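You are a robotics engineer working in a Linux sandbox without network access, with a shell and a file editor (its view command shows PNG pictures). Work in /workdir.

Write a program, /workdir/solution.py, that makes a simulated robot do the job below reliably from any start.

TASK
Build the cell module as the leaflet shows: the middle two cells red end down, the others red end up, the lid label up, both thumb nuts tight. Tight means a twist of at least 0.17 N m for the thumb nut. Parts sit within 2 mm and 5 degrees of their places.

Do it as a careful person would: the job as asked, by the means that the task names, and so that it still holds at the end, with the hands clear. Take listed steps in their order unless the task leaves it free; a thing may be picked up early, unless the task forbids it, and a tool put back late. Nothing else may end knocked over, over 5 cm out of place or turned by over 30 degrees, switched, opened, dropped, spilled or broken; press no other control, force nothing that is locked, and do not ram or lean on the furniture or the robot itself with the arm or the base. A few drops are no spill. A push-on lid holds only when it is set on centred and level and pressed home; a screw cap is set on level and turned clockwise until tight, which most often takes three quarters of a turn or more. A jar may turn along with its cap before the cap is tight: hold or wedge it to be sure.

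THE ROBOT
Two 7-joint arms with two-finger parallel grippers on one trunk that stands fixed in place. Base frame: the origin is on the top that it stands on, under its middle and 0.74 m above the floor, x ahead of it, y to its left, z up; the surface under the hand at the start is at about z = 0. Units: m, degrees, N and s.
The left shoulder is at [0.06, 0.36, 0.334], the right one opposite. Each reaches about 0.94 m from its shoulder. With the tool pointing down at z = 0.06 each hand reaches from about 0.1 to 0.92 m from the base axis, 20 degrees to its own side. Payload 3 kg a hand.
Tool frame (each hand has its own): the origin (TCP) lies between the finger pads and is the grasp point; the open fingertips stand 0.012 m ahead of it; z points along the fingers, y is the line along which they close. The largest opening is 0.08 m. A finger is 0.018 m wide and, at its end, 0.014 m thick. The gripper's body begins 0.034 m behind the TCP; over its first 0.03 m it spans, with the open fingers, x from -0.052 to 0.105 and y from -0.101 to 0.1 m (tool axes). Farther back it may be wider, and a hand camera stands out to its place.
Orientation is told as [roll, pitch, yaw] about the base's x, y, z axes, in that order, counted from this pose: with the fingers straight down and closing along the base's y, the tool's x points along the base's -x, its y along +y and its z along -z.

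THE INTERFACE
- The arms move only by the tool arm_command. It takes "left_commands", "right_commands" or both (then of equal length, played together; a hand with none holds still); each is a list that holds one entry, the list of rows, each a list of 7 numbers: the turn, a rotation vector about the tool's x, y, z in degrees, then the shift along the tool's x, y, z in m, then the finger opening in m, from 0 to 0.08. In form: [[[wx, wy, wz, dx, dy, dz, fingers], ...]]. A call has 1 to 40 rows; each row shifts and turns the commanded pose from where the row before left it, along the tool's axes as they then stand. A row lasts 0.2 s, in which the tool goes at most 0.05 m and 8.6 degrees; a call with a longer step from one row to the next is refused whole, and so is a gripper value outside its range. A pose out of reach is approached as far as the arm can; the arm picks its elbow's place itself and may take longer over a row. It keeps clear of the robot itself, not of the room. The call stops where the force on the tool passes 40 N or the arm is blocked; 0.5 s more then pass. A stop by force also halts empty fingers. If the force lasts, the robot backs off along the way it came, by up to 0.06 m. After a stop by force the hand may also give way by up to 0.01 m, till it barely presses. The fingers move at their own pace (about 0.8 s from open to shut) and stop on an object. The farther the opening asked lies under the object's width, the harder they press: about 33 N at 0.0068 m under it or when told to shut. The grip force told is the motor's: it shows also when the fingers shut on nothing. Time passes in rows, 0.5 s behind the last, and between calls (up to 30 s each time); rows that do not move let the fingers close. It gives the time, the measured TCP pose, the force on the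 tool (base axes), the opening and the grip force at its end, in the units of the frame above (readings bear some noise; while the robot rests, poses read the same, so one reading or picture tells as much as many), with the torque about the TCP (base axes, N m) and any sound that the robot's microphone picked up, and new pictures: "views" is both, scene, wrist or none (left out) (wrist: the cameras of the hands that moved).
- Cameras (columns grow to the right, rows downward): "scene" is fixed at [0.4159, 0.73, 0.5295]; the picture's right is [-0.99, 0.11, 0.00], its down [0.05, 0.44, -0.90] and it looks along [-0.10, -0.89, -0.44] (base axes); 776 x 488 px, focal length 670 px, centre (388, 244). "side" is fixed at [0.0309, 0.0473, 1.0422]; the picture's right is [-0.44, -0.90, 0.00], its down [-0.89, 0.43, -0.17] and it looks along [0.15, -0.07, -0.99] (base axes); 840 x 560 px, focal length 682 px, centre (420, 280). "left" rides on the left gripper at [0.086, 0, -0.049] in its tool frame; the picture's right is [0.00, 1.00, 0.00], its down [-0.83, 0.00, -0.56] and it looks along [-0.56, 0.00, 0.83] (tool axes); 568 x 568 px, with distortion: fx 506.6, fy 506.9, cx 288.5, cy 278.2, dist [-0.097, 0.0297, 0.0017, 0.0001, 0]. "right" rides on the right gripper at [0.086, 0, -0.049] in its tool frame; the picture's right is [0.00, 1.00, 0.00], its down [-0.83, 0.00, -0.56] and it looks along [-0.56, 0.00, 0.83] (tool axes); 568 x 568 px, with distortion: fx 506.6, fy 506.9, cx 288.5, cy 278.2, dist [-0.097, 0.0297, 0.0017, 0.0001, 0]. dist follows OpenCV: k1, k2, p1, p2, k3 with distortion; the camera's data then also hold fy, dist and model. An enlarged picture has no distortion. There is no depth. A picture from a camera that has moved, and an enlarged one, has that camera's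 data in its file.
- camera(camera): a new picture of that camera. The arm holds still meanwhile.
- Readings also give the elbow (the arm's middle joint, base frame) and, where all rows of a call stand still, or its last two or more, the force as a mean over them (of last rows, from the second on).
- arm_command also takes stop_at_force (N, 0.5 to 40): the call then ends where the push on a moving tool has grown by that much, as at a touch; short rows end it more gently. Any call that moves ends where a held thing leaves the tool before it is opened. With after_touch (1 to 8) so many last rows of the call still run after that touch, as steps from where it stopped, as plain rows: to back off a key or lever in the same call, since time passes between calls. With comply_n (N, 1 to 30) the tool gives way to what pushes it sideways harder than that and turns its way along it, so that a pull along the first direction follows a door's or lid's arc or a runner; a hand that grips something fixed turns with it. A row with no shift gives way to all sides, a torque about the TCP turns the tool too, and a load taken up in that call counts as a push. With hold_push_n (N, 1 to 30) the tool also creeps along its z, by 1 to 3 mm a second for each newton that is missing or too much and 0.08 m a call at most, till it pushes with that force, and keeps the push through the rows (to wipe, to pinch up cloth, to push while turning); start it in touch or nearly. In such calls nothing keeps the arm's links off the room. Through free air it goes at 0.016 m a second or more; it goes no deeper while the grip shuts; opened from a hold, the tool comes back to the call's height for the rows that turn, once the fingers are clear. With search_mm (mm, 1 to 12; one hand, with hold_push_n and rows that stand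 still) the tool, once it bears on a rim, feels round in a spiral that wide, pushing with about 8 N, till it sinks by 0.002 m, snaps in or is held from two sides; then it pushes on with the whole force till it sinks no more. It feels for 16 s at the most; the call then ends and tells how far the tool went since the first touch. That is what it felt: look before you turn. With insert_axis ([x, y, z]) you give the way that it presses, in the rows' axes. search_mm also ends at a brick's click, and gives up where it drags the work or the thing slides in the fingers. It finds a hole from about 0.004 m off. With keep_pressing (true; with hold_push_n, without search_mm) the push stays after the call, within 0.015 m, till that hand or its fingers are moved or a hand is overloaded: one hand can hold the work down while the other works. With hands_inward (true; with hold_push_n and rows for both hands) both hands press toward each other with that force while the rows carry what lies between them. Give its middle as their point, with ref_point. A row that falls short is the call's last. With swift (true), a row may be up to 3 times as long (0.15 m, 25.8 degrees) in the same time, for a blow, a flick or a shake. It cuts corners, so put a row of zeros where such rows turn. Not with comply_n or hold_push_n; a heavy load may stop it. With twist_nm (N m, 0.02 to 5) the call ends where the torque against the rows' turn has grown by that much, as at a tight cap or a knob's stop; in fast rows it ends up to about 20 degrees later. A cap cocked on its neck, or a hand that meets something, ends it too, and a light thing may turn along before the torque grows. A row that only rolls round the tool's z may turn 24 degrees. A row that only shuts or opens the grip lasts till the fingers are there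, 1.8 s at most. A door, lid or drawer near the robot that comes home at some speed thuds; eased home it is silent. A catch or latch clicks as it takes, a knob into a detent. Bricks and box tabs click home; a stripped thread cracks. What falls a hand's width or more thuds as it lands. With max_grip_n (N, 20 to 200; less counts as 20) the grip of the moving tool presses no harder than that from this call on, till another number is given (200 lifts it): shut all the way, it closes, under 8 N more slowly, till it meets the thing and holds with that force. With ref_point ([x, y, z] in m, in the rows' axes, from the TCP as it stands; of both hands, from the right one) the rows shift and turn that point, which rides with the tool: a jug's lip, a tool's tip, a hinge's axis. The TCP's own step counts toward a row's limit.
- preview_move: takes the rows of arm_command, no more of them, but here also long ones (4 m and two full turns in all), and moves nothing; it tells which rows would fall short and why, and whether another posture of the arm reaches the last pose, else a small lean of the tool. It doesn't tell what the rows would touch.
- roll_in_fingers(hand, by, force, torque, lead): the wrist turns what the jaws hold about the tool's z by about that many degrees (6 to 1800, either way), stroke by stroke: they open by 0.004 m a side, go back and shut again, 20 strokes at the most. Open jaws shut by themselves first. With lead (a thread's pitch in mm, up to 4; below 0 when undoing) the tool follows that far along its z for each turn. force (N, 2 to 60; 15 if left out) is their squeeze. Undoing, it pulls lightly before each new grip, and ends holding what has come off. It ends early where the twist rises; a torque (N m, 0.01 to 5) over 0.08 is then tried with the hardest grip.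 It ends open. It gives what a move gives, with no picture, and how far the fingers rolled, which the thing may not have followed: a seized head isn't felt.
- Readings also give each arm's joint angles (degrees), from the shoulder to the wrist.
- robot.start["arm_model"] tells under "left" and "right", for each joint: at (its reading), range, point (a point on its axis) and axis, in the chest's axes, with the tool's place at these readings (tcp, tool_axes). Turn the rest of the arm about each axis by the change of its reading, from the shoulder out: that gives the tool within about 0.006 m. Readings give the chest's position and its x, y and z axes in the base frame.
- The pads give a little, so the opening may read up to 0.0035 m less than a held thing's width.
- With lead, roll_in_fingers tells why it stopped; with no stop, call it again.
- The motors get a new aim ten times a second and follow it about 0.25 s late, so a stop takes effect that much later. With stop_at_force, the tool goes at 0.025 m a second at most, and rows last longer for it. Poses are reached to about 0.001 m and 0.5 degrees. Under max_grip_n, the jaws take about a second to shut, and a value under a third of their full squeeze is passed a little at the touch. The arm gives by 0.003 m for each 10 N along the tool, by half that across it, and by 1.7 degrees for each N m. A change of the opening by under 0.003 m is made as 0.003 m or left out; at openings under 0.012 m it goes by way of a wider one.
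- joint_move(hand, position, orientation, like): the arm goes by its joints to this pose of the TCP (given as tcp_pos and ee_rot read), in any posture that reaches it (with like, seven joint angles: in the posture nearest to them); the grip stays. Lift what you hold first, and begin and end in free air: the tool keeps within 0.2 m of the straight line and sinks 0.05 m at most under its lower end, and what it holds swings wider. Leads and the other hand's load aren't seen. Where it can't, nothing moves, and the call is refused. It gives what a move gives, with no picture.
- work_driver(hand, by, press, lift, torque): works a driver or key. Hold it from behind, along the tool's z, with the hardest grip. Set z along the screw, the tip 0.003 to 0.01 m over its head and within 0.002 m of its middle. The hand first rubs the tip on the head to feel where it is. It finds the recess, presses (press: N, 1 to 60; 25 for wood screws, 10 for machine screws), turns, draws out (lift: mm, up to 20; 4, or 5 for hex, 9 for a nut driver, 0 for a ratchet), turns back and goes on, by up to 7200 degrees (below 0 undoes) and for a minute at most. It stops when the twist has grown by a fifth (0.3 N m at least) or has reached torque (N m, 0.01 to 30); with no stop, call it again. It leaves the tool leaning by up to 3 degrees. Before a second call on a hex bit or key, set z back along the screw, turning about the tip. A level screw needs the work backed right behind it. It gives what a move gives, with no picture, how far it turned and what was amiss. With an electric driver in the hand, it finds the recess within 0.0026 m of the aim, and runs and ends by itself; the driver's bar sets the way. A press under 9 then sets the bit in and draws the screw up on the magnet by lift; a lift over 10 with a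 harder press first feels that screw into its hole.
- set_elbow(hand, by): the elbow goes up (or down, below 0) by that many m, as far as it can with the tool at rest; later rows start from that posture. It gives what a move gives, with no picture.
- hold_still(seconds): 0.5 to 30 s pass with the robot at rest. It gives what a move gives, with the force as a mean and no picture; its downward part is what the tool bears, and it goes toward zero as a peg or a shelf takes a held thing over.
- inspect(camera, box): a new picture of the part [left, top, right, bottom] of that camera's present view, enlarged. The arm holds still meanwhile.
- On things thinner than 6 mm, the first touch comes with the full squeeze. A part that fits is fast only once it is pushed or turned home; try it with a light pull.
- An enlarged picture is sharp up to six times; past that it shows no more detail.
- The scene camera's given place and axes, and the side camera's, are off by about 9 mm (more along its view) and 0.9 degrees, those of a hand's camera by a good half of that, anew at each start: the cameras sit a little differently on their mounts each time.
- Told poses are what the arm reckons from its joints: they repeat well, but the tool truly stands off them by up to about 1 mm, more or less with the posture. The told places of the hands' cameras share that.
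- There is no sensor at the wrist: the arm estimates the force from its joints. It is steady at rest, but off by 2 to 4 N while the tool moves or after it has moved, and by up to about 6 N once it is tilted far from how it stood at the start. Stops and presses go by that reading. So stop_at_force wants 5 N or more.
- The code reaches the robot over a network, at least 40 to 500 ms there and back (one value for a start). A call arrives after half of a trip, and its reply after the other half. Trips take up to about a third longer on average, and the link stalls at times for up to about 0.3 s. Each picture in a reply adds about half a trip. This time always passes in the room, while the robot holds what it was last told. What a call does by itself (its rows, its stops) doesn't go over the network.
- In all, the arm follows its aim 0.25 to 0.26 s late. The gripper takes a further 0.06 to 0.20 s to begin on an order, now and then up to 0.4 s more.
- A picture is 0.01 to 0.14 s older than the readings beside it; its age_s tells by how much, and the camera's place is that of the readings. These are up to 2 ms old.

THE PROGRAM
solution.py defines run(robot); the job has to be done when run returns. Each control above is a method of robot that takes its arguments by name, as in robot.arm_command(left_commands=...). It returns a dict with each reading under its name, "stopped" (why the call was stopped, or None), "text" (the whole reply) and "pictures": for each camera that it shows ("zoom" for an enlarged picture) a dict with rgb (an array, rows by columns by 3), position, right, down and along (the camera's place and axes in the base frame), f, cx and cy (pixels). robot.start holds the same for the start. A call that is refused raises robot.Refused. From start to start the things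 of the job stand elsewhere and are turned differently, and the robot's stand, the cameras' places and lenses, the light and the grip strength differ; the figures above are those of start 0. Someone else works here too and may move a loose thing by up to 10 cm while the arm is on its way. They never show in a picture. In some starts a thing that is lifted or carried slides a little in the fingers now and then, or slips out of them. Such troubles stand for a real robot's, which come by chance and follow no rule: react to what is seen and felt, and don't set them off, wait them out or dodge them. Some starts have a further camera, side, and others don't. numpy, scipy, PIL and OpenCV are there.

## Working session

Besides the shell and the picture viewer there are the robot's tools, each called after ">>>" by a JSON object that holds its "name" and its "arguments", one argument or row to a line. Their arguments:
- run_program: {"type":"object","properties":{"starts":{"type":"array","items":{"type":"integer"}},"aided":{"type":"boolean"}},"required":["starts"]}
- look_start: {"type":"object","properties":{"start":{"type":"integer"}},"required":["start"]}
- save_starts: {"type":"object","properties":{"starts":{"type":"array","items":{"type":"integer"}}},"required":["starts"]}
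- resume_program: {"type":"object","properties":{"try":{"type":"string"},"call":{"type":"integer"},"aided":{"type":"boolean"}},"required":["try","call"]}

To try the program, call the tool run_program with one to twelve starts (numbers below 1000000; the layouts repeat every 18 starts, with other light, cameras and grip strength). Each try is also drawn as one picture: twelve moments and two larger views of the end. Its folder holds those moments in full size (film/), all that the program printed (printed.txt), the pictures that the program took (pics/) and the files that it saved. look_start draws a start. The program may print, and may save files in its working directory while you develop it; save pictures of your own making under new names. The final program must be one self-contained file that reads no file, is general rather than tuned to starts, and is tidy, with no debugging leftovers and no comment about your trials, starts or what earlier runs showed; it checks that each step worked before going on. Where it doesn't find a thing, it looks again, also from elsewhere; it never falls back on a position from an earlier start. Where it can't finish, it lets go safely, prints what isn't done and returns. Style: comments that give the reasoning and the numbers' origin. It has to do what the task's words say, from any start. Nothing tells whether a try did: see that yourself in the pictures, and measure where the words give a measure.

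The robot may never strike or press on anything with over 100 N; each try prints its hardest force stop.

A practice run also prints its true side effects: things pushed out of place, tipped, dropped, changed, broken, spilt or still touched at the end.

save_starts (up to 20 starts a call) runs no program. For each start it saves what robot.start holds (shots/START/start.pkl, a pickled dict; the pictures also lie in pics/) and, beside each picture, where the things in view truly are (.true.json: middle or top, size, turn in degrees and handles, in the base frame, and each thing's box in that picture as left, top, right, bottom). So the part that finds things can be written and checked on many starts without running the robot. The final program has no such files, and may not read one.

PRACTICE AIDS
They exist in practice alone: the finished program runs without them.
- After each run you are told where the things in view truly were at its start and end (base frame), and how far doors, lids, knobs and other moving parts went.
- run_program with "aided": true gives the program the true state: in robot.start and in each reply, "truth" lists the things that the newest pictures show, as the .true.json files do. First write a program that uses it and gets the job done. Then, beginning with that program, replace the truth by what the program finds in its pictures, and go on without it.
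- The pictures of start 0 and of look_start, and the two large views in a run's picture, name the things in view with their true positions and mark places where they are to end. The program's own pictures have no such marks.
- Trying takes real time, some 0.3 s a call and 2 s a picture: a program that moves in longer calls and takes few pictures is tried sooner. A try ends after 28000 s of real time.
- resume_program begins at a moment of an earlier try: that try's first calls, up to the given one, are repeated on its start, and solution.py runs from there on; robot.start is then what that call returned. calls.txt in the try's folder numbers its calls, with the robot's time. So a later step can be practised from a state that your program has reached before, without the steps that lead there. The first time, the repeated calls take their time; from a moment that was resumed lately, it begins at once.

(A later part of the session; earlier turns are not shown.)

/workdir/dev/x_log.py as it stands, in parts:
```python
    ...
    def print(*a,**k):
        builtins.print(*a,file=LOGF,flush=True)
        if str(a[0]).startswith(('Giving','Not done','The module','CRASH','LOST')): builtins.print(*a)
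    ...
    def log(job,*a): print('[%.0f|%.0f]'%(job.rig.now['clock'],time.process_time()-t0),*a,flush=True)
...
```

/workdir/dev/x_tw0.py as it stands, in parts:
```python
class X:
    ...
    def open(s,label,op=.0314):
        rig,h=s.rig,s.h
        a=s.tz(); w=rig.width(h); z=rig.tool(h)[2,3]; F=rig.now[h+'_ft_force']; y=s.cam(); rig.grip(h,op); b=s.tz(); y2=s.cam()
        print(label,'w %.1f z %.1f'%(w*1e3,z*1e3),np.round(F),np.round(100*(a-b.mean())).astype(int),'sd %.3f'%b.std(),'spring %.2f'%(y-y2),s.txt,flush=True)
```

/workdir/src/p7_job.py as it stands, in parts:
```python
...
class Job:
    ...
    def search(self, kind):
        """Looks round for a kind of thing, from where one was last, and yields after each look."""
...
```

```bash
cd /workdir; cat src/p3_vision.py; sed -n 283,292p src/p7_job.py; cat dev/x_drop.py
```

```text
# ---------------------------------------------------------------- pictures

# Where a hand's camera should sit in the tool frame; the true mount is fitted as a correction to it.
MOUNT = pose((0.086, 0, -0.0488), Rotation.from_euler("xyz", [-34.2, 0, 90], degrees=True).as_matrix())
MOUNT_SPREAD = np.array([0.005] * 3 + [0.7 * DEG] * 3)
RESTING = np.array([0.005, 0.005, 0.0003, 1e-4, 1e-4, 5 * DEG])      # a resting thing only slides and spins


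class Lens:
    """What is learnt about one hand's camera: its mount and the colour that it gives the table."""

    def __init__(self, picture):
        self.fix, self.wood = np.zeros(6), None
        self.matrix = np.array([[picture["f"], 0, picture["cx"]], [0, picture["fy"], picture["cy"]], [0, 0, 1]])
        self.dist = np.array(picture["dist"], float)
        self.size = np.array(picture["rgb"].shape[1::-1])

    def balance(self, views):
        """Takes the table's colour from views that show mostly table: the commonest warm tone."""
        tones = np.log(np.vstack([view.smooth[::6, ::6].reshape(-1, 3) for view in views]) + 4)
        tones = tones[(tones[:, 0] - tones[:, 2] > 0.25) & (tones[:, 1] > 4)]
        for _ in range(3):
            self.wood = np.median(tones, 0)
            tones = tones[np.ptp(tones - self.wood, axis=1) < 0.12]


class View:
    def __init__(self, picture, tool, opening, lens):
        self.lens, self.rgb = lens, picture["rgb"]
        # The picture's axes are told more finely than the tool's.
        axes = Rotation.from_matrix(np.stack([picture[k] for k in ("right", "down", "along")], 1)).as_matrix()
        self.tool = pose(tool[:3, 3], axes @ MOUNT[:3, :3].T)
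        self.fingers = Thing(make_fingers(opening), self.tool)
        self.smooth = cv2.GaussianBlur(self.rgb.astype(np.float32), (0, 0), 0.8)
        self.aim()

    @cached_property
    def colours(self):
        """Each pixel's colour class. Hues are log ratios against the table's, so light and cast drop out.

        The borders run midway between the clouds that the parts' pixels make in that plane, where
        plain grey lies at (-0.18, 0.28) and the table, lit or in shadow, at (0, 0).
        """
        tones = np.log(self.smooth + 4) - self.lens.wood
        red, blue, light = tones[..., 0] - tones[..., 1], tones[..., 2] - tones[..., 1], tones[..., :2].mean(2)
        aside, cool = red + 0.65 * blue, blue - red
        rules = {ANY: self.smooth[..., :2].min(2) > 245,      # glare on metal
                 RED: aside > 0.35,
                 GREEN: (aside < -0.22) & (red < -0.28),
                 ORANGE: (red > 0.18 - 0.18 * blue) & (blue < -0.1),
                 BRASS: (blue < -0.3 - 1.5 * red) & (blue < -0.1),
                 GREY: (cool > 0.16) | (cool > -0.15) & (light < -1.25)}
        # In the darkest places the hue is mere grain.
        return np.where(light < -2.1, GREY, np.select(list(rules.values()), list(rules), WOOD)).astype(np.uint8)

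    def aim(self):
        self.camera = self.tool @ MOUNT @ nudge(self.lens.fix)
        self.eye = self.camera[:3, 3]

    def project(self, points, camera=None):
        camera = self.camera if camera is None else camera
        seen = (points - camera[:3, 3]) @ camera[:3, :3]
        x, y = np.moveaxis(np.clip(seen[..., :2] / np.maximum(seen[..., 2:], 1e-3), -1, 1), -1, 0)
        k1, k2, p1, p2, k3 = self.lens.dist
        r = x * x + y * y
        gain = 1 + r * (k1 + r * (k2 + r * k3))
        bent = np.stack([x * gain + 2 * p1 * x * y + p2 * (r + 2 * x * x),
                         y * gain + p1 * (r + 2 * y * y) + 2 * p2 * x * y], -1)
        return bent * np.diag(self.lens.matrix)[:2] + self.lens.matrix[:2, 2]

    def shows(self, pixels, border=0):
        return ((pixels >= border) & (pixels <= self.lens.size - 1 - border)).all(-1)

    def rays(self, pixels):
        flat = cv2.undistortPoints(np.reshape(pixels, (-1, 1, 2)).astype(float), self.lens.matrix, self.lens.dist)
        return unit(np.c_[flat[:, 0], np.ones(len(flat))]) @ self.camera[:3, :3].T

    def scale(self, point):
        """Pixels to the metre at a point."""
        return self.lens.matrix[0, 0] / max(0.02, (point - self.eye) @ self.camera[:3, 2])

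    def ground(self, pixels, height):
        """Where the rays through these pixels come down to a height."""
        rays = self.rays(pixels)
        return self.eye + rays * ((height - self.eye[2]) / np.minimum(rays[..., 2:], -0.05))

    def depth(self, rays, things, grow=0.0):
        """How far each ray goes till it meets a finger or one of the things."""
        out = np.full(len(rays), np.inf)
        for thing in [self.fingers, *things]:
            way, reach = thing.place - self.eye, thing.kind.radius + grow
            near = way @ way - (rays @ way) ** 2 < reach ** 2
            if near.any():
                out[near] = np.minimum(out[near], thing.cast(self.eye, rays[near], grow)[0])
        return out

    def find_edges(self, thing, others, reach):
        """Looks within reach pixels across each visible edge of a thing for the sharpest change of colour.

        Gives the edge points in the thing's frame, their normals in the picture, the pixels found,
        and how many points were looked for.
        """
        own, tangents = thing.outline(self.eye)
        points = apply(thing.frame, own)
        pixels, ways = self.project(points), points - self.eye
        along = unit(self.project(apply(thing.frame, own + 1e-4 * tangents)) - pixels)
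        # A bevel's inner edge lies up to 2.5 mm deep in its body, which has no bevels.
        front = np.minimum(thing.cast(self.eye, unit(ways))[0] + 0.0025, self.depth(unit(ways), others, 0.001) + 0.001)
        keep = self.shows(pixels, reach + 3) & (front > np.linalg.norm(ways, axis=1))
        own, pixels, along = own[keep], pixels[keep], along[keep]
        normals = along[:, ::-1] * (1, -1)
        # Two edges that run side by side within 3 pixels blur into one.
        gaps = pixels[:, None] - pixels
        twins = ((np.abs(along @ along.T) > 0.95) & (np.abs((gaps * normals).sum(-1)) < 3)
                 & (np.abs((gaps * along).sum(-1)) < 8) & (np.abs(own[:, None, 2] - own[:, 2]) > 0.004)
                 & (np.abs(tangents[keep, 2]) < 0.5)).any(1)
        own, pixels, along, normals = own[~twins], pixels[~twins], along[~twins], normals[~twins]
        if not len(own):
            return own, normals, pixels, 0
        steps = np.arange(-reach - 1, reach + 1.01, 0.5)
        profile = 0
        for aside in (-1.5, 0, 1.5):
            at = ((pixels + aside * along)[:, None] + steps[:, None] * normals[:, None]).astype(np.float32)
            profile = profile + cv2.remap(self.smooth, at[..., 0], at[..., 1], cv2.INTER_LINEAR) / 3
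        # The grain grows with the root of the brightness, so slopes are measured against that.
        slope = np.linalg.norm(profile[:, 2:] - profile[:, :-2], axis=2) / np.sqrt(profile[:, 1:-1].mean(2) + 10)
        best = (slope[:, 1:-1] * np.exp(-0.5 * (steps[2:-2] / reach) ** 2)).argmax(1)
        a, b, c = (slope[np.arange(len(best)), best + k] for k in range(3))
        found = (b >= a) & (b >= c) & (b > 0.5)
        offset = steps[best + 2] + 0.25 * (a - c) / np.minimum(a - 2 * b + c, -1e-6)
        return own[found], normals[found], (pixels + offset[:, None] * normals)[found], len(own)

    def shows_hub(self):
        """Whether a nut in the fingers is upside down, however far it may have slid.

        Along spokes from 5.5 to 9 mm out, the brightness of its flat head changes by under 10 %; over
        the hub's edge it changes by 35 % and more.
        """
        spokes = (turn(2, SPINS)[:, None, :, 0] * np.arange(5.5, 9.1, 0.5)[:, None] * MM).reshape(-1, 3)
        places = np.array(list(itertools.product((-1, 0, 1), (-1, 0, 1), range(-1, 11)))) * MM
        pixels = self.project(apply(self.tool @ pose(places), spokes))
        u, v = np.moveaxis(np.clip(pixels.round().astype(int), 0, self.lens.size - 1), -1, 0)
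        light = np.log(self.smooth[v, u, :2].mean(-1) + 4).reshape(len(places), len(SPINS), -1)
        return np.percentile(np.ptp(light, axis=2), 85, axis=1).min() > 0.2

    def match(self, thing, others, reach=0.0):
        """Slides a thing level by up to reach, to where the colours in and round its outline agree best."""
        corners = self.project(apply(thing.frame, thing.kind.corners))
        step = max(1, int(np.sqrt(np.ptp(corners, axis=0).prod()) / 26))
        low, high = corners.min(0).astype(int) - 2 * step, corners.max(0).astype(int) + 3 * step
        grid = np.stack(np.meshgrid(*map(np.arange, low, high, (step, step))), -1)
        pixels = grid.reshape(-1, 2)
        rays = self.rays(pixels)
        depth, colour = thing.cast(self.eye, rays)
        inside = np.isfinite(depth)
        around = cv2.dilate(inside.reshape(grid.shape[:2]).astype(np.uint8), np.ones((5, 5))).ravel() > 0
        if is_upright_cell(thing):      # its foot may be hidden in the block
            inside &= self.eye[2] + np.where(inside, depth, 0) * rays[:, 2] > 0.026
        alike = [other for other in others if other.kind.colour == thing.kind.colour]
        free = (self.shows(pixels) & np.isinf(self.depth(rays, alike, 0.002))
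                & ~(self.depth(rays, [other for other in others if other not in alike]) < depth))
        seen, around = inside & free, around & np.isinf(depth) & self.shows(pixels)
        around &= np.isinf(self.depth(rays, [other for other in others if other.kind is not BLOCK], 0.002))
        if seen.sum() < 15:
            return Match(thing, 0, 0, 0)
        span = np.unique(np.round(np.linspace(-1, 1, 15) * reach * self.scale(thing.place)).astype(int))
        shifts = np.stack(np.meshgrid(span, span), -1).reshape(-1, 1, 2)

        def colours_at(chosen):
            u, v = np.clip(pixels[chosen] + shifts, 0, self.lens.size - 1).T
            return self.colours[v, u]

        # Small patches, such as a cell's end, count for more than their area.
        patches = [seen & (colour == c) for c in range(ANY)]
        shares = [np.isin(colours_at(patch), (c, ANY) if c in (BRASS, GREY) else c).sum(0) / max(1, patch.sum())
                  for c, patch in enumerate(patches)]
        agree = np.average(shares, 0, [np.sqrt(patch.sum()) + 1e-9 for patch in patches])
        outside = colours_at(around)
        score = agree * (1 - (outside == thing.kind.colour).sum(0) / max(20, around.sum()))
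        best = (score - 1e-4 * np.abs(shifts).sum((1, 2))).argmax()
        middle = apply(thing.frame, thing.kind.corners).mean(0)
        before, after = self.ground(self.project(middle) + np.array([(0, 0), shifts[best, 0]]), middle[2])
        return Match(thing.at(pose(after - before) @ thing.frame), score[best], seen.sum() / inside.sum(),
                     (outside[:, best] == WOOD).sum() / max(1, around.sum()))


@dataclass
class Match:
    thing: Thing
    score: float             # how well the colours agree, 0 to 1
    seen: float              # the share of the thing that is in sight
    on_table: float          # the share of its surroundings that looks like table
    support: float = 0.0     # the share of its edges that were found

    @property
    def worth(self):
        return self.support * self.score ** 2


def is_upright_cell(thing):
    return thing.kind is CELL and abs(thing.frame[2, 2]) > 0.9


def spins_freely(thing):
    return thing.kind.is_round and abs(thing.frame[2, 2]) > 0.9


def refine(views, thing, others, spread, reaches=(5, 3, 2), about=None, sightings=None):
    """Fits a thing's pose to its edges. Gives the thing so placed and the share of its edges that fit.

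    spread tells how far it is likely to be off, as shifts along the axes of the frame about, and turns
    round them. Given where it seems to be in each view (sightings), the camera's mount is fitted too.
    """
    lens, calibrate = views[0].lens, sightings is not None
    spread = np.r_[spread, MOUNT_SPREAD if calibrate else []]
    x = np.r_[np.zeros(6), lens.fix if calibrate else []]
    about = pose(thing.place) if about is None else about

    def placed(x):
        return about @ nudge(x[:6]) @ inv(about) @ thing.frame

    def misses(x):
        frame = placed(x)
        cameras = [view.tool @ MOUNT @ nudge(x[6:]) if calibrate else view.camera for view in views]
        return np.concatenate([((view.project(apply(frame, own), camera) - pixels) * normals).sum(1)
                               for view, camera, (own, normals, pixels, _) in zip(views, cameras, edges)])

    for reach in reaches:
        guesses, sightings = sightings or [thing.at(placed(x))] * len(views), None
        edges = [view.find_edges(guess, others, reach) for view, guess in zip(views, guesses)]
        miss = misses(x)
        slopes = np.stack([(misses(x + step) - miss) / 1e-6 for step in 1e-6 * np.eye(len(x))], 1)
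        change = np.zeros(len(x))
        for scale in (np.inf, reach / 2, reach / 3, reach / 4, reach / 4):
            weights = 1 / (1 + ((miss + slopes @ change) / scale) ** 2)
            normal = slopes.T * weights @ slopes + np.diag(spread ** -2.0)
            change = -np.linalg.solve(normal, slopes.T @ (weights * miss) + x / spread ** 2)
        x = x + change
        if calibrate:
            lens.fix = x[6:]
            for view in views:
                view.aim()
    support = (np.abs(misses(x)) < 1).sum() / max(10, sum(count for *_, count in edges))
    return thing.at(placed(x)), support


def fitted(view, guess, others, spread=RESTING, reaches=(5, 3, 2)):
    """Fits a guess to the edges in one view, and tells how well edges and colours then agree."""
    thing, support = refine([view], guess, others, spread, reaches)
    return replace(view.match(thing, others), support=support)


def worthiest(matches):
    return max(matches, key=lambda match: match.worth)

    def reach_for(self, thing, stand):
        """Brings the fingers down at a thing, as a last look from above has it."""
        rig, hand = self.rig, stand.hand
        planned, self.busy = thing.frame, hand
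        self.last_seen[thing.kind.name] = thing.place * (1, 1, 0)
        rig.grip(hand, stand.opening)
        self.go(stand)
        self.look(hand)
        if thing not in self.scene.things or np.linalg.norm(thing.place - planned[:3, 3]) > 0.012:


# experiment: every part is dropped once from carrying height, over its origin, the case or another thing
_deliver, _build = Job.deliver, Job.build
RNG = np.random.default_rng()
def deliver(j, seat):
    if not getattr(seat, 'dropped', False):
        seat.dropped = True
        rig, hand = j.rig, j.busy
        big = [t for t in j.scene.things if not t.kind.is_round]
        spot = big[RNG.integers(len(big))].place if RNG.random() < .7 else j.origin[:3, 3]
        spot = spot + np.r_[RNG.normal(0, .02, 2), 0]
        cur = rig.aim[hand] @ j.load.frame
        low = apply(cur, j.load.kind.corners)[:, 2].min()
        frame = pose((spot[0], spot[1], cur[2, 3] + CLUTTER + .01 - low), cur[:3, :3])
        st = j.choose.placing(hand, j.load, frame, j.scene.things)
        if st:
            j.go(st); j.move(hand, st.work)
        print('STAGE', seat.name, np.round(rig.aim[hand][:3, 3] * 1e3))
        rig.grip(hand, j.load.width + .01); rig.rest(); rig.rest(); rig.grip(hand, 0)
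        j.check_hold()
    return _deliver(j, seat)
def build(j):
    j.insist(j.survey, "looking round")
    j.done += j.seats[3:6] if SHORT else []
    for seat in j.seats:
        if seat in j.done: continue
        j.done.sort(key=j.seats.index)
        try: j.insist(lambda: j.finish(seat), seat.name)
        except GiveUp as e:
            print('LOST', seat.name, e); j.recover()
            if j.load: j.put_back()
            if seat.kind in SLABS: return
            j.done.append(seat)
Job.deliver, Job.build = deliver, build
Job.tighten = lambda j, s: True
SHORT = False
```

```bash
cd /workdir; cat src/p0_head.py src/p5_rig.py; ls; ls dev; ls runs 2>/dev/null | tail -3
```

```text
"""Builds the cell module: six cells, the contact plate, the lid and two thumb nuts.

The hand cameras find the parts by colour and fit edge models of them; each camera's mount is
calibrated on the way. A sphere model of the arms picks grasps and paths that keep off the room.
Lengths are in m and angles in radians, unless a name or a comment says otherwise.
"""
import contextlib
import copy
import itertools
from dataclasses import dataclass, replace
from functools import cached_property, partial, reduce

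import cv2
import numpy as np
from scipy.ndimage import distance_transform_edt, map_coordinates
from scipy.spatial.distance import cdist
from scipy.spatial.transform import Rotation

HANDS = ("left", "right")
UP = np.array([0.0, 0.0, 1.0])
DEG = np.pi / 180
SPINS = np.arange(0, 360, 15) * DEG


# ---------------------------------------------------------------- poses (4 x 4 matrices)

def turn(axis, angle):
    """Rotation matrices about the x, y or z axis (0, 1, 2), for one angle or an array of them."""
    angle = np.asarray(angle, float)
    out = np.zeros(angle.shape + (3, 3))
    i, j = (axis + 1) % 3, (axis + 2) % 3
    out[..., axis, axis] = 1
    out[..., i, i] = out[..., j, j] = np.cos(angle)
    out[..., j, i] = np.sin(angle)
    out[..., i, j] = -np.sin(angle)
    return out


def pose(place=(0, 0, 0), axes=np.eye(3)):
    place, axes = np.asarray(place, float), np.asarray(axes, float)
    out = np.zeros(np.broadcast_shapes(place.shape[:-1], axes.shape[:-2]) + (4, 4))
    out[..., :3, :3], out[..., :3, 3], out[..., 3, 3] = axes, place, 1
    return out


def nudge(six):
    """The pose of a shift (first three numbers) and a rotation vector (last three)."""
    return pose(six[:3], Rotation.from_rotvec(six[3:]).as_matrix())


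def apply(frame, points):
    return points @ np.swapaxes(frame[..., :3, :3], -1, -2) + frame[..., None, :3, 3]


def raised(frame, by):
    return pose(UP * by) @ frame


def unit(v):
    return v / np.maximum(np.linalg.norm(v, axis=-1, keepdims=True), 1e-12)


def apart(a, b):
    """Distance and angle between two poses."""
    return (np.linalg.norm(a[:3, 3] - b[:3, 3]),
            Rotation.from_matrix(a[:3, :3].T @ b[:3, :3]).magnitude())


def alike(a, b, distance, angle):
    return np.less(apart(a, b), (distance, angle)).all()


def between(a, b, stride=0.02, swing=10 * DEG):
    """Evenly spaced poses from a to b."""
    distance, angle = apart(a, b)
    shares = np.linspace(0, 1, int(max(distance / stride, angle / swing)) + 2)[:, None]
    twist = Rotation.from_matrix(b[:3, :3] @ a[:3, :3].T).as_rotvec()
    return pose(a[:3, 3] + shares * (b - a)[:3, 3], Rotation.from_rotvec(shares * twist).as_matrix() @ a[:3, :3])


def heading(frame):
    return np.arctan2(frame[1, 0], frame[0, 0])


inv = np.linalg.inv
FINGERS_DOWN = np.diag([-1.0, 1.0, -1.0])


def tool_pose(place, yaw, lean=0.0):
    """Fingers down, closing level. A lean above 0 lifts the camera's side of the hand."""
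    return pose(place, turn(2, yaw) @ turn(1, lean) @ FINGERS_DOWN)


# ---------------------------------------------------------------- driving the robot

class Setback(Exception):
    """A step did not work out; the caller looks again and decides anew."""


class NoWay(Setback):
    """The robot refused a move, and stayed where it was."""


class Cramped(Setback):
    """The arm's own control keeps farther off the robot's body than was planned for."""


LIGHT_GRIP, FULL_GRIP = 20, 200      # N: the least and the most that the grip can be limited to


class Rig:
    """The robot's controls in terms of poses. Each hand's commanded pose is tracked in aim."""

    def __init__(self, robot):
        self.robot, self.now = robot, robot.start
        self.arms = {hand: Arm(hand, robot.start) for hand in HANDS}
        self.aim = {hand: self.tool(hand) for hand in HANDS}
        self.opening = dict.fromkeys(HANDS, 0.08)

    def tool(self, hand):
        axes = Rotation.from_euler("xyz", self.now[hand + "_ee_rot"], degrees=True).as_matrix()
        return pose(self.now[hand + "_tcp_pos"], axes @ FINGERS_DOWN)

    def joints(self, hand):
        return self.arms[hand].joints(self.now[hand + "_joint angles"])

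    def width(self, hand):
        return self.now[hand + "_opening"]

    def is_at(self, hand, q):
        return np.abs(self.joints(hand) - q).max() < 1.5 * DEG

    def is_near(self, hand, postures):
        """A nearly stretched arm settles a few degrees from the posture asked for, at the same pose."""
        return (np.abs(self.joints(hand) - postures).max(-1) < 6 * DEG).any()

    def rest(self):
        self.now = self.robot.hold_still(seconds=0.5)

    def picture(self, hand):
        self.rest()
        return self.robot.camera(camera=hand)["pictures"][hand]

    def rows(self, hand, poses):
        """One row, of 0.2 s, for each pose; and where they end."""
        at, rows = self.aim[hand], []
        for goal in poses:
            # Rows are taken to 0.1 mm, so each one also makes up for the rounding of the one before.
            step = inv(at) @ goal
            twist, shift = Rotation.from_matrix(step[:3, :3]).as_rotvec(degrees=True).round(1), step[:3, 3].round(4)
            at = at @ nudge(np.r_[shift, twist * DEG])
            rows.append(np.r_[twist, shift, self.opening[hand]].tolist())
        return rows, at

    def reaches(self, hand, poses):
        """Whether the arm's own control would let the tool through some poses."""
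        return "fall short" not in self.robot.preview_move(**{hand + "_commands": [self.rows(hand, poses)[0]]})["text"]

    def play(self, hand, poses, **options):
        """Takes the tool through some poses. Returns why it didn't get there, if it didn't."""
        rows, at = self.rows(hand, poses)
        for first in range(0, len(rows), 40):
            try:
                self.now = self.robot.arm_command(**{hand + "_commands": [rows[first:first + 40]]}, **options)
            except self.robot.Refused as refusal:
                self.aim[hand] = self.tool(hand)
                raise NoWay(f"a move was refused: {refusal}") from None
            if self.now["stopped"]:
                break
        fault = self.now["stopped"] or (None if alike(self.tool(hand), at, 0.012, 4 * DEG) else "it fell short")
        self.aim[hand] = self.tool(hand) if fault or "commanded pose is now" in self.now["text"] else at
        return fault

    def glide(self, hand, *goals, speed=0.12, **options):
        legs = [between(a, b, 0.2 * speed, 8 * DEG)[1:] for a, b in zip([self.aim[hand], *goals], goals)]
        return self.play(hand, np.concatenate(legs), **options)

    def roll(self, hand, angle, feed=0.0):
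        """Turns the tool about its z and feeds it along that; such rows may turn by 24 degrees."""
        shares = np.linspace(0, 1, int(abs(angle) / (23 * DEG)) + 2)[1:]
        if fault := self.play(hand, self.aim[hand] @ pose(np.outer(shares, UP * feed), turn(2, shares * angle))):
            raise Cramped(f"a turn was stopped: {fault}")

    def grip(self, hand, opening, force=FULL_GRIP):
        self.opening[hand] = opening
        self.play(hand, [self.aim[hand]], max_grip_n=force)

    def swing(self, hand, path):
        """Moves by the joints through the postures of a path."""
        arm = self.arms[hand]
        for a, b in zip(path, path[1:]):
            # joint_move leaves the straight joint line if the tool strays or sags, so cut such moves up.
            for parts in range(1, 9):
                tcp = arm.frames(np.linspace(a, b, 8 * parts + 1))[-1][:, :3, 3]
                pieces = [tcp[8 * k:8 * k + 9] for k in range(parts)]
                if all(np.linalg.norm(p - np.linspace(p[0], p[-1], 9), axis=1).max() < 0.15
                       and p[:, 2].min() > min(p[0, 2], p[-1, 2]) - 0.035 for p in pieces):
                    break
            for q in np.linspace(a, b, parts + 1)[1:]:
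                goal = arm.frames(q)[-1]
                angles = Rotation.from_matrix(goal[:3, :3] @ FINGERS_DOWN).as_euler("xyz", degrees=True)
                try:
                    reply = self.robot.joint_move(hand=hand, position=goal[:3, 3].tolist(),
                                                  orientation=angles.tolist(), like=arm.reading(q).tolist())
                except self.robot.Refused as refusal:
                    raise NoWay(f"a move was refused: {refusal}") from None
                self.now, self.aim[hand] = reply, goal
                if reply["stopped"]:
                    self.rest()
                    self.aim[hand] = self.tool(hand)
                    raise Setback(f"a move was stopped: {reply['stopped']}")
__pycache__
bak
dev
pics
runs
shots
solution.py
src
start0
tools_layout.py
v
base.py
base2.py
build.sh
camvar.py
col.npy
e1.py
e30.py
e31.py
e32.py
e33.py
ed.py
fit0.py
fix.pkl
kin0.py
lg.sh
lib.py
m1.py
m2.py
m3.py
m4.py
m5.py
m6.py
m7.py
m8.py
meas.pkl
meas.py
mk_nuts.py
mock.py
nuts.pkl
odd.sh
perch.pkl
pm.py
rect.py
show.py
t55.py
t55b.py
t55c.py
t63.py
t69.py
t69b.py
t_a.py
t_a2.py
t_b.py
t_base.py
t_cal.py
t_case.py
t_case2.py
t_case3.py
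t_col.py
t_dbg.py
t_det.py
t_drop.py
t_flip.py
t_gap.py
t_hub.py
t_hub2.py
t_hub3.py
t_ik.py
t_l4.py
t_l5.py
t_lab.py
t_load.py
t_load2.py
t_load3.py
t_nut.py
t_perch.py
t_plot.py
t_reach.py
t_room.py
t_self.py
t_self2.py
t_self3.py
t_self4.py
t_sits.py
t_slab.py
t_taken.py
t_tight.py
t_v.py
t_yaw.py
t_zoom.py
v1.py
v2.py
verify.py
verify2.py
x_b2.py
x_base.py
x_common.py
x_drop.py
x_e1.py
x_e2.py
x_e3.py
x_e4.py
x_e5.py
x_fin.py
x_h1.py
x_log.py
x_meas.py
x_probe.py
x_res.py
x_self.py
x_survey.py
x_top.py
x_tw0.py
x_tw1.py
x_tw2.py
046_start3
046_start5
046_start8
```

```bash
cd /workdir; cat dev/x_log.py; for s in 8 14; do echo == $s; wc -l runs/046_start$s/printed.txt; done; ls runs | grep 046; grep -n "" runs/046_start8/printed.txt | cut -c1-220 | sed -n 1,140p | grep -v "go \|look " | head -90
```

```text
import pickle, time, traceback, functools
_run = run
def run(robot):
    global print
    import builtins; LOGF=open('log.txt','w')
    def print(*a,**k):
        builtins.print(*a,file=LOGF,flush=True)
        if str(a[0]).startswith(('Giving','Not done','The module','CRASH','LOST')): builtins.print(*a)
    D = []; t0 = time.process_time(); last = {}
    KINDS={'cell case':'case','battery cell':'cell','thumb nut':'nut','contact plate':'plate','module lid':'lid','cell block':'block'}
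    def nm(t): return t.kind.name+('' if not t.kind.is_round else 'U' if t.frame[2,2]>.9 else 'D' if t.frame[2,2]<-.9 else 'L')
    def mm(v): return '('+','.join('%.1f'%(x*1e3) for x in v)+')'
    def log(job,*a): print('[%.0f|%.0f]'%(job.rig.now['clock'],time.process_time()-t0),*a,flush=True)
    def err(t):
        T=[x for x in last.get('truth') or [] if KINDS.get(x['name'])==t.kind.name]
        if not T: return ''
        c=apply(t.frame,(t.kind if t.kind.name!='case' else CASE).corners).mean(0); x=min(T,key=lambda x:np.linalg.norm(c-x['centre']))
        return ' err'+mm(c-x['centre'])+' tilt %s'%x.get('tilt')+('' if t.kind.is_round else ' dyaw %.1f'%((heading(t.frame)/DEG-x['yaw']+90)%180-90))
    def picture(self,hand):
        self.rest(); r=self.robot.camera(camera=hand); last['truth']=r.get('truth'); p=r['pictures'][hand]
        D.append(dict(h=hand,pic={**p,'rgb':cv2.imencode('.png',p['rgb'])[1]},tool=self.tool(hand),opening=self.width(hand),truth=r.get('truth'),clock=self.now['clock'],q={h:self.joints(h) for h in HANDS},tag='pan' if len(D)<10 else ''))
        return p
    Rig.picture=picture
    def wrap(cls,name,before=None,after=None):
        f=getattr(cls,name)
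        def g(self,*a,**k):
            if before: before(self,*a,**k)
            r=f(self,*a,**k)
            if after: after(self,r,*a,**k)
            return r
        setattr(cls,name,g)
    def snap_state(j,hand):
        last['job']=j
        last['state']=dict(things=[(t.kind.name,t.frame.copy(),t.error,t.trust) for t in j.scene.things],load=j.load and (j.load.kind.name,j.load.frame.copy()),filled=len(j.filled),fix={h:j.lenses[h].fix.copy() for h in HANDS},nb=len(j.scene.kinds[0].bodies))
    wrap(Job,'snap',snap_state,lambda j,r,hand:D[-1].update(last['state']))
    def inv_(j): return ' '.join(sorted('%s(%.0f,%.0f)'%(nm(t),*t.place[:2]*1e3) for t in j.scene.things))
    def st(s):
        w=s.work; return '%s yaw %.0f lean %.0f%s q%s'%(s.hand,(heading(w)/DEG)%360-180,np.arcsin(np.clip(w[2,0],-1,1))/DEG,'' if np.allclose(s.park,PARKS[0]) or s.park.ndim>1 else ' CANDLE',np.round(s.q/DEG).astype(int).tolist())
    wrap(Job,'survey',None,lambda j,r:log(j,'survey',j.hands,inv_(j),[mm(j.lenses[h].fix[:3]) for h in HANDS]))
    wrap(Job,'take',lambda j,t,s:log(j,'PICK',nm(t),mm(t.place),st(s),'hold',mm(t.seen_from(s.work).place),'#%d'%len(D)),lambda j,r,t,s:VERB and log(j,'  held w',j.rig.width(j.busy),j.rig.now[j.busy+'_grip_force']))
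    wrap(Job,'examine',None,lambda j,r,k,p:log(j,'EXAMINE',k.name,mm(p[:2]),'#%d'%len(D),[(mm(t.place),'%.0f'%(np.arccos(t.frame[2,2])/DEG),t.perched,err(t)) for t in j.scene.all(k.name) if t.perched or not is_upright_cell(t)]))
    wrap(Job,'make_way',None,lambda j,r,p:log(j,'MAKE_WAY',r))
    ct=Job.check_taken
    def ct2(j):
        try: ct(j)
        finally: log(j,'  taken %.2f %.2f %.1f'%(0,0,0),'#%d'%(len(D)-1))
    Job.check_taken=ct2
    wrap(Job,'drag',lambda j,t,s,w:log(j,'DRAG',nm(t),mm(w[-1][:2,3]),'%.0f -> %.0f'%(heading(t.frame)/DEG,heading(w[-1])/DEG)))
    wrap(Job,'push',lambda j,t,s,w:log(j,'PUSH',nm(t),mm(t.place),st(s),mm(w[:2,3])))
    wrap(Job,'set_down',lambda j,s:s and log(j,'SET_DOWN',mm(s.work[:3,3]),st(s),'#%d'%len(D)))
    def ld(j,r,v):
        F=j.load.frame; z=F[:3,2]*np.sign(F[2,2]+1e-9)
        if VERB: log(j,'  load',mm(F[:3,3]),'tilt %.1f'%(np.arctan2(z[0],z[2])/DEG),'sup %.2f'%j.load.trust,err(r),'#%d'%(len(D)-1))
    wrap(Job,'see_load',None,ld)
    wrap(Job,'see_case',None,lambda j,r,v,h:VERB and log(j,'  case',mm(r.place[:2]),'%.1f'%(heading(r.frame)/DEG),err(r)))
    wrap(Job,'lower',None,lambda j,r,h,t,w:(VERB or not r) and log(j,'  lower',r,'dz %.1f'%((j.rig.tool(h)[2,3]-t[2,3])*1e3),j.rig.now[h+'_ft_force']))
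    wrap(Job,'sits',None,lambda j,r,s:log(j,'  sits',s.name,r,np.round(np.array(getattr(j,'note',0))*100).astype(int),'#%d'%(len(D)-1)))
    wrap(Job,'observe',None,lambda j,r,p,*a:VERB>1 and log(j,'  observe',mm(p),r is not None,inv_(j)))
    wrap(Job,'tighten',lambda j,s:log(j,'TIGHTEN',s.name,'case %.1f'%(heading(j.case().frame)/DEG)),lambda j,r,s:r and log(j,'  tight','grip %.0f'%j.strength,'sum %.0f'%(s.turned/DEG),rel(j)))
    def rel(j):
        if 'truth' not in j.rig.robot.start: return ''
        r=j.rig.robot.camera(camera=j.busy); T=r.get('truth') or []; c=[t for t in T if t['name']=='cell case' or t['name']=='module lid']
        return 'case %s rel %s'%(c and (c[0]['yaw'],c[0]['centre'][:2]),[(round(t['centre'][2]*1e3,1),(c[0]['yaw']-t['yaw'])%180) for t in T if c and t['name']=='thumb nut' and t['centre'][2]>.09])
    last['rel']=rel
    TZ=[]
    wrap(Job,'wind',lambda *a:TZ.clear(),lambda j,r,h,seat,start,a,press=0,force=0:log(j,'  wind p%.2f g%.0f slide %.1f'%(press,j.strength,0),'sum %.0f'%(seat.turned/DEG),rel(j) if REL and press else ''))
    wrap(Rig,'play',None,lambda r,res,h,*a,**k:TZ.append(r.now[h+'_torque'][2]))
    wrap(Job,'longest_stroke',None,lambda j,r,s,t:r<s.sweep and log(j,'  stroke %.0f of %.0f'%(r/DEG,s.sweep/DEG)))
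    wrap(Job,'follow_spin',None,lambda j,r,h,s:log(j,'  spin %.1f'%(r/DEG)))
    wrap(Chooser,'winding',None,lambda c,s,*a:s and print('      winding',st(s),'sweep %.0f'%(s.sweep/DEG)))
    def tr(name): return ' '.join('%s t%s'%(mm(x['centre']),x.get('tilt')) for x in last.get('truth') or [] if KINDS.get(x['name'])==name and (x.get('tilt') or 0)%180>2 or name!='cell' and KINDS.get(x['name'])==name)
    def rec(j):
        if j.load and abs(j.rig.width(j.busy)-j.load.width)>.004:
            r=j.rig.robot.camera(camera='scene'); last['truth']=r.get('truth'); log(j,'DROP',j.load.kind.name,'tool',mm(j.rig.tool(j.busy)[:3,3]),'from',mm(j.origin[:3,3]),'now',tr(j.load.kind.name))
    wrap(Job,'recover',lambda j:(j.rig.rest(),rec(j)))
    def snd(r,res,*a,**k):
        x=[l for l in r.now['text'].split('\n') if not l.startswith(('left','right','chest','clock','head','stops so far'))]
        if x or res: print('     ',str(x or res)[:110])
    wrap(Rig,'play',None,snd)
    sw=Rig.swing
    def swing(r,h,path):
        if len(path)>3: print('      path',h,len(path))
        try: sw(r,h,path)
        except Setback as e: print('     ',h,str(e)[:90],np.round(r.joints(h)/DEG).astype(int).tolist(),np.round(path[-1]/DEG).astype(int).tolist()); raise
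    Rig.swing=swing
    try: _run(robot)
    except Exception: print('CRASH',traceback.format_exc()[-300:]); print(traceback.format_exc())
    if 'job' in last: log(last['job'],'end',len(D))
    pickle.dump(D,open('data.pkl','wb'))
VERB=1
REL=1
== 8
5 runs/046_start8/printed.txt
== 14
3 runs/046_start14/printed.txt
046_start12
046_start14
046_start17
046_start3
046_start5
046_start8
1:LOST cell 2 no hand can take a part for cell 2
2:LOST cell 5 cell 5 failed again and again
3:LOST cell 6 no hand can take a part for cell 6
4:LOST nut 2 no nut was found
5:The module is built and both nuts are tight.
```

```bash
cd /workdir; ls runs/046_start8 | head; L=$(find runs/046_start8 -name log.txt); grep -n "STAGE cell 5" $L; awk '/STAGE cell 5/{f=1} f{print; n++} n>28{exit}' $L | cut -c1-250; echo; L=$(find runs/046_start14 -name log.txt); grep -n "#7[0-3]" $L | cut -c1-250; awk '/#6[7-9]/{f=1} f{print; n++} n>18{exit}' $L | cut -c1-250
```

```text
calls.txt
data.pkl
film
film.png
log.txt
pics
printed.txt
solution.py
47:STAGE cell 5 [279. 235. 188.]
STAGE cell 5 [279. 235. 188.]
      ['heard: thud']
cell 5: the cell is not in the fingers; trying again
[487|242] DROP cell tool (279.0,235.1,188.2) from (319.8,235.0,41.0) now (223.0,272.0,11.0) t90 (74.0,253.0,11.0) t90
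[491|243] PICK cellU (283.9,242.6,41.0) right yaw 60 lean 0 q[69, 25, 1, -105, -1, 131, 55] hold (0.0,0.0,28.0) #38
[505|243]   held w 0.0203 38.9
[511|244]   load (-2.8,-0.0,27.4) tilt -5.8 sup 0.06  err(10.4,-0.4,-17.4) tilt 0 #39
[511|245]   case (269.7,-10.1) -0.2  err(0.7,-0.1,0.3) tilt 0 dyaw -0.2
      ["stopped in row 4 (right hand): the force on the tool changed by as much as was asked; the commanded pose now
[518|245]   lower False dz 29.7 [0.0, -1.2, 0.4]
[520|245]   load (-2.8,-0.0,27.4) tilt -5.8 sup 0.05  err(7.9,-0.9,-18.4) tilt 6 #40
[520|246]   case (269.8,-10.1) -0.2  err(0.8,-0.1,0.3) tilt 0 dyaw -0.2
      ["stopped in row 4 (right hand): the force on the tool changed by as much as was asked; the commanded pose now
[527|246]   lower False dz 29.8 [0.5, -1.0, 2.1]
[531|246]   load (-2.8,-0.0,27.4) tilt -5.8 sup 0.03  err(9.5,1.9,-17.4) tilt 1 #41
[531|248]   case (270.2,-9.9) -0.2  err(1.2,0.1,0.3) tilt 0 dyaw -0.2
[536|249]   load (-2.8,-0.0,27.4) tilt -5.8 sup 0.04  err(9.7,-0.5,-17.2) tilt 0 #42
[536|250]   case (269.7,-10.1) -0.2  err(0.7,-0.1,0.4) tilt 0 dyaw -0.2
      ["stopped in row 4 (right hand): the force on the tool changed by as much as was asked; the commanded pose now
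[543|250]   lower False dz 29.6 [-0.3, -0.3, 3.0]
[545|250]   load (-2.8,-0.0,27.4) tilt -5.8 sup 0.04  err(7.9,-0.7,-17.3) tilt 6 #43
[545|250]   case (269.7,-9.9) -0.2  err(0.7,0.1,0.4) tilt 0 dyaw -0.2
      ["stopped in row 4 (right hand): the force on the tool changed by as much as was asked; the commanded pose now
[552|250]   lower False dz 29.2 [-1.5, -1.4, -0.5]
[554|251]   load (-2.8,-0.0,27.4) tilt -5.8 sup 0.01  err(7.8,0.1,-18.0) tilt 6 #44
[554|251]   case (269.6,-9.8) -0.2  err(0.6,0.2,0.3) tilt 0 dyaw -0.2
      ["stopped in row 4 (right hand): the force on the tool changed by as much as was asked; the commanded pose now
[561|251]   lower False dz 30.0 [-0.8, 0.9, 1.3]
[563|252]   load (8.4,-0.1,26.0) tilt 17.7 sup 0.06  err(-3.0,-0.8,-16.2) tilt 6 #45

96:[888|183] PICK cellL (297.6,-231.3,10.4) left yaw -50 lean -20 q[-88, 23, 18, -127, 1, 168, 22] hold (-20.4,0.0,14.2) #70
97:[914|187]   taken 0.00 0.00 0.0 #71
100:[925|188]   load (-20.4,0.0,14.2) tilt -70.0 sup 0.00  err(-6.8,6.0,-60.2) tilt 16 #72
[836|182] PICK cellL (69.0,-53.7,10.5) right yaw -20 lean 50 q[78, -10, -18, -167, 63, 126, 73] hold (14.2,0.0,27.2) #67
[860|183]   taken 0.00 0.00 0.0 #68
[860|183]   held w 0.02 38.0
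[888|183] PICK cellL (297.6,-231.3,10.4) left yaw -50 lean -20 q[-88, 23, 18, -127, 1, 168, 22] hold (-20.4,0.0,14.2) #70
[914|187]   taken 0.00 0.00 0.0 #71
[914|187]   held w 0.0206 37.7
      path left 4
[925|188]   load (-20.4,0.0,14.2) tilt -70.0 sup 0.00  err(-6.8,6.0,-60.2) tilt 16 #72
[925|189]   case (267.2,5.3) -30.4  err(0.2,0.3,0.2) tilt 0 dyaw 0.6
[933|189]   lower True dz -1.3 [-1.2, -1.1, 1.2]
[943|190]   case (266.6,6.1) -30.6  err(-0.4,1.1,0.2) tilt 0 dyaw 0.4
[948|191]   case (266.7,6.1) -30.6  err(-0.3,1.1,0.2) tilt 0 dyaw 0.4
[953|192]   case (266.5,6.2) -30.4  err(-0.5,1.2,0.2) tilt 0 dyaw 0.6
[953|192]   sits cell 5 False 0 #75
cell 5: the part is not in its seat; trying again
[957|192] DRAG cellL (250.0,-100.0) 118 -> -62
[957|192] PICK cellL (245.6,-38.8,10.5) right yaw 118 lean -20 q[16, -13, 41, -164, 61, 150, -71] hold (-26.0,0.0,16.2) #76
cell 5: the cell is not where it was; trying again
[1017|233] EXAMINE cell (267.1,5.2) #83 [('(260.6,-42.9,34.7)', '148', True, ' err(-0.4,0.1,-0.3) tilt 147')]
```

```bash
cd /workdir; for r in 04[0-3]; do :; done; cat runs/0{3[6-9],4[0-3]}_start*/log.txt runs/0{3[6-9],4[0-3]}_start*/*/log.txt 2>/dev/null | grep "  load" | awk '{for(i=1;i<=NF;i++) if($i=="sup") print $(i+1)}' | sort -n | awk '{a[NR]=$1} END{print NR; for(k=1;k<=30;k++) printf "%s ", a[k]; print ""; for(p=1;p<20;p++) printf "%s ", a[int(NR*p/20)]}'
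```

```text
0
                              
                   
```

```bash
cd /workdir; find runs -name log.txt | sed 's/_start.*//' | sort | uniq -c; python3 - <<'E'
import glob,re,collections,numpy as np
R=collections.defaultdict(list)
for f in sorted(glob.glob('runs/0[34]*/log.txt')):
    kind=None
    for l in open(f):
        m=re.search(r'PICK (\w+)',l)
        if m: kind=m[1]; n=0
        m=re.search(r'  load .* sup ([\d.]+)(.*)',l)
        if m: R[kind].append((float(m[1]),f[5:-8],n,m[2][:50])); n+=1
for k,v in R.items():
    v.sort(); print(k,len(v),np.percentile([x[0] for x in v],[1,5,25,50]).round(2))
    for x in [x for x in v if x[2]==0][:7]: print('   ',x)
E
```

```text
      6 runs/012
      8 runs/013
     12 runs/016
      1 runs/021
      1 runs/022
      1 runs/023
     12 runs/028
     12 runs/029
     12 runs/031
     12 runs/032
     12 runs/033
      6 runs/042
      6 runs/043
      6 runs/046
cellD 80 [0.41 0.49 0.58 0.62]
    (0.36, '032_start73', 0, '  err(-0.3,0.3,-0.6) tilt 180 #19')
    (0.42, '033_start85', 0, '  err(0.0,0.7,-0.9) tilt 180 #26')
    (0.46, '031_start58', 0, '  err(-0.0,-1.0,-0.1) tilt 180 #25')
    (0.47, '032_start74', 0, '  err(0.6,-0.0,-0.3) tilt 180 #25')
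    (0.49, '031_start58', 0, '  err(0.2,0.6,0.1) tilt 180 #22')
    (0.51, '032_start68', 0, '  err(-0.8,-0.4,-0.4) tilt 180 #19')
    (0.51, '033_start24', 0, '  err(0.1,-0.4,0.4) tilt 180 #19')
cellU 224 [0.03 0.23 0.6  0.66]
    (0.06, '046_start8', 0, '  err(10.4,-0.4,-17.4) tilt 0 #39')
    (0.26, '046_start8', 0, '  err(-0.2,-0.2,0.6) tilt 0 #142')
    (0.38, '032_start73', 0, '  err(0.6,-0.1,-6.6) tilt 0 #34')
    (0.41, '033_start79', 0, '  err(0.1,-0.1,-0.7) tilt 0 #25')
    (0.46, '031_start65', 0, '  err(0.4,-0.3,-0.9) tilt 0 #35')
    (0.46, '046_start12', 0, '  err(-0.9,-0.6,0.3) tilt 0 #54')
    (0.48, '032_start55', 0, '  err(0.7,-0.6,-0.4) tilt 1 #33')
plate 74 [0.   0.   0.   0.31]
    (0.0, '031_start63', 0, '  err(-22.5,65.2,3.2) tilt 4 dyaw -0.9 #37')
    (0.0, '046_start8', 0, '  err(-3.8,0.1,-10.1) tilt 10 dyaw -1.1 #168')
    (0.26, '031_start60', 0, '  err(0.0,-0.6,0.1) tilt 0 dyaw 0.1 #42')
    (0.36, '046_start12', 0, '  err(-0.8,-0.1,0.3) tilt 0 dyaw 0.0 #93')
    (0.37, '046_start14', 0, '  err(0.2,1.1,0.0) tilt 0 dyaw 0.4 #304')
    (0.39, '033_start86', 0, '  err(0.0,0.2,-0.0) tilt 1 dyaw 0.3 #38')
    (0.42, '031_start69', 0, '  err(0.3,-0.2,-0.0) tilt 0 dyaw -0.4 #40')
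lid 38 [0.22 0.27 0.38 0.43]
    (0.19, '031_start71', 0, '  err(-0.0,-0.1,0.1) tilt 0 dyaw -0.2 #38')
    (0.27, '032_start70', 0, '  err(-0.4,-0.5,-0.5) tilt 0 dyaw 0.4 #42')
    (0.27, '033_start88', 0, '  err(-0.2,-0.5,-0.3) tilt 0 dyaw 0.2 #44')
    (0.31, '033_start24', 0, '  err(0.4,0.3,0.2) tilt 0 dyaw 0.3 #46')
    (0.32, '031_start56', 0, '  err(0.7,-0.1,-0.6) tilt 0 dyaw -0.1 #43')
    (0.35, '031_start61', 0, '  err(0.4,-0.2,-0.0) tilt 0 dyaw 0.4 #44')
    (0.35, '031_start65', 0, '  err(0.5,-0.7,-1.2) tilt 0 dyaw -0.3 #46')
nutU 94 [0.21 0.24 0.31 0.36]
    (0.17, '033_start86', 0, '  err(0.4,0.5,-0.7) tilt 0 #45')
    (0.21, '032_start55', 0, '  err(-0.1,-0.1,-0.6) tilt 0 #69')
    (0.22, '031_start65', 0, '  err(-0.6,0.1,-0.5) tilt 1 #49')
    (0.23, '031_start56', 0, '  err(0.5,-0.6,-1.2) tilt 0 #53')
    (0.24, '032_start61', 0, '  err(-0.3,0.0,-0.9) tilt 0 #51')
    (0.24, '032_start78', 0, '  err(-0.2,0.1,-0.7) tilt 0 #60')
    (0.25, '031_start71', 0, '  err(0.7,0.4,-0.4) tilt 0 #42')
nutL 1 [0.31 0.31 0.31 0.31]
    (0.31, '031_start64', 0, '  err(-0.1,-0.1,-0.8) tilt 15 #62')
cellL 69 [0.05 0.09 0.17 0.28]
    (0.0, '046_start14', 0, '  err(-6.8,6.0,-60.2) tilt 16 #72')
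    (0.17, '046_start3', 0, '  err(-0.3,0.2,0.9) tilt 0 #53')
    (0.19, '046_start17', 0, '  err(-2.8,-0.4,0.3) tilt 4 #72')
    (0.23, '046_start5', 0, '  err(-0.6,-0.2,1.2) tilt 1 #69')
    (0.27, '046_start12', 0, '  err(0.8,0.1,-2.3) tilt 1 #67')
    (0.27, '046_start17', 0, '  err(-0.4,-0.9,0.8) tilt 1 #56')
    (0.28, '046_start5', 0, '  err(-0.2,0.2,0.7) tilt 180 #39')
```

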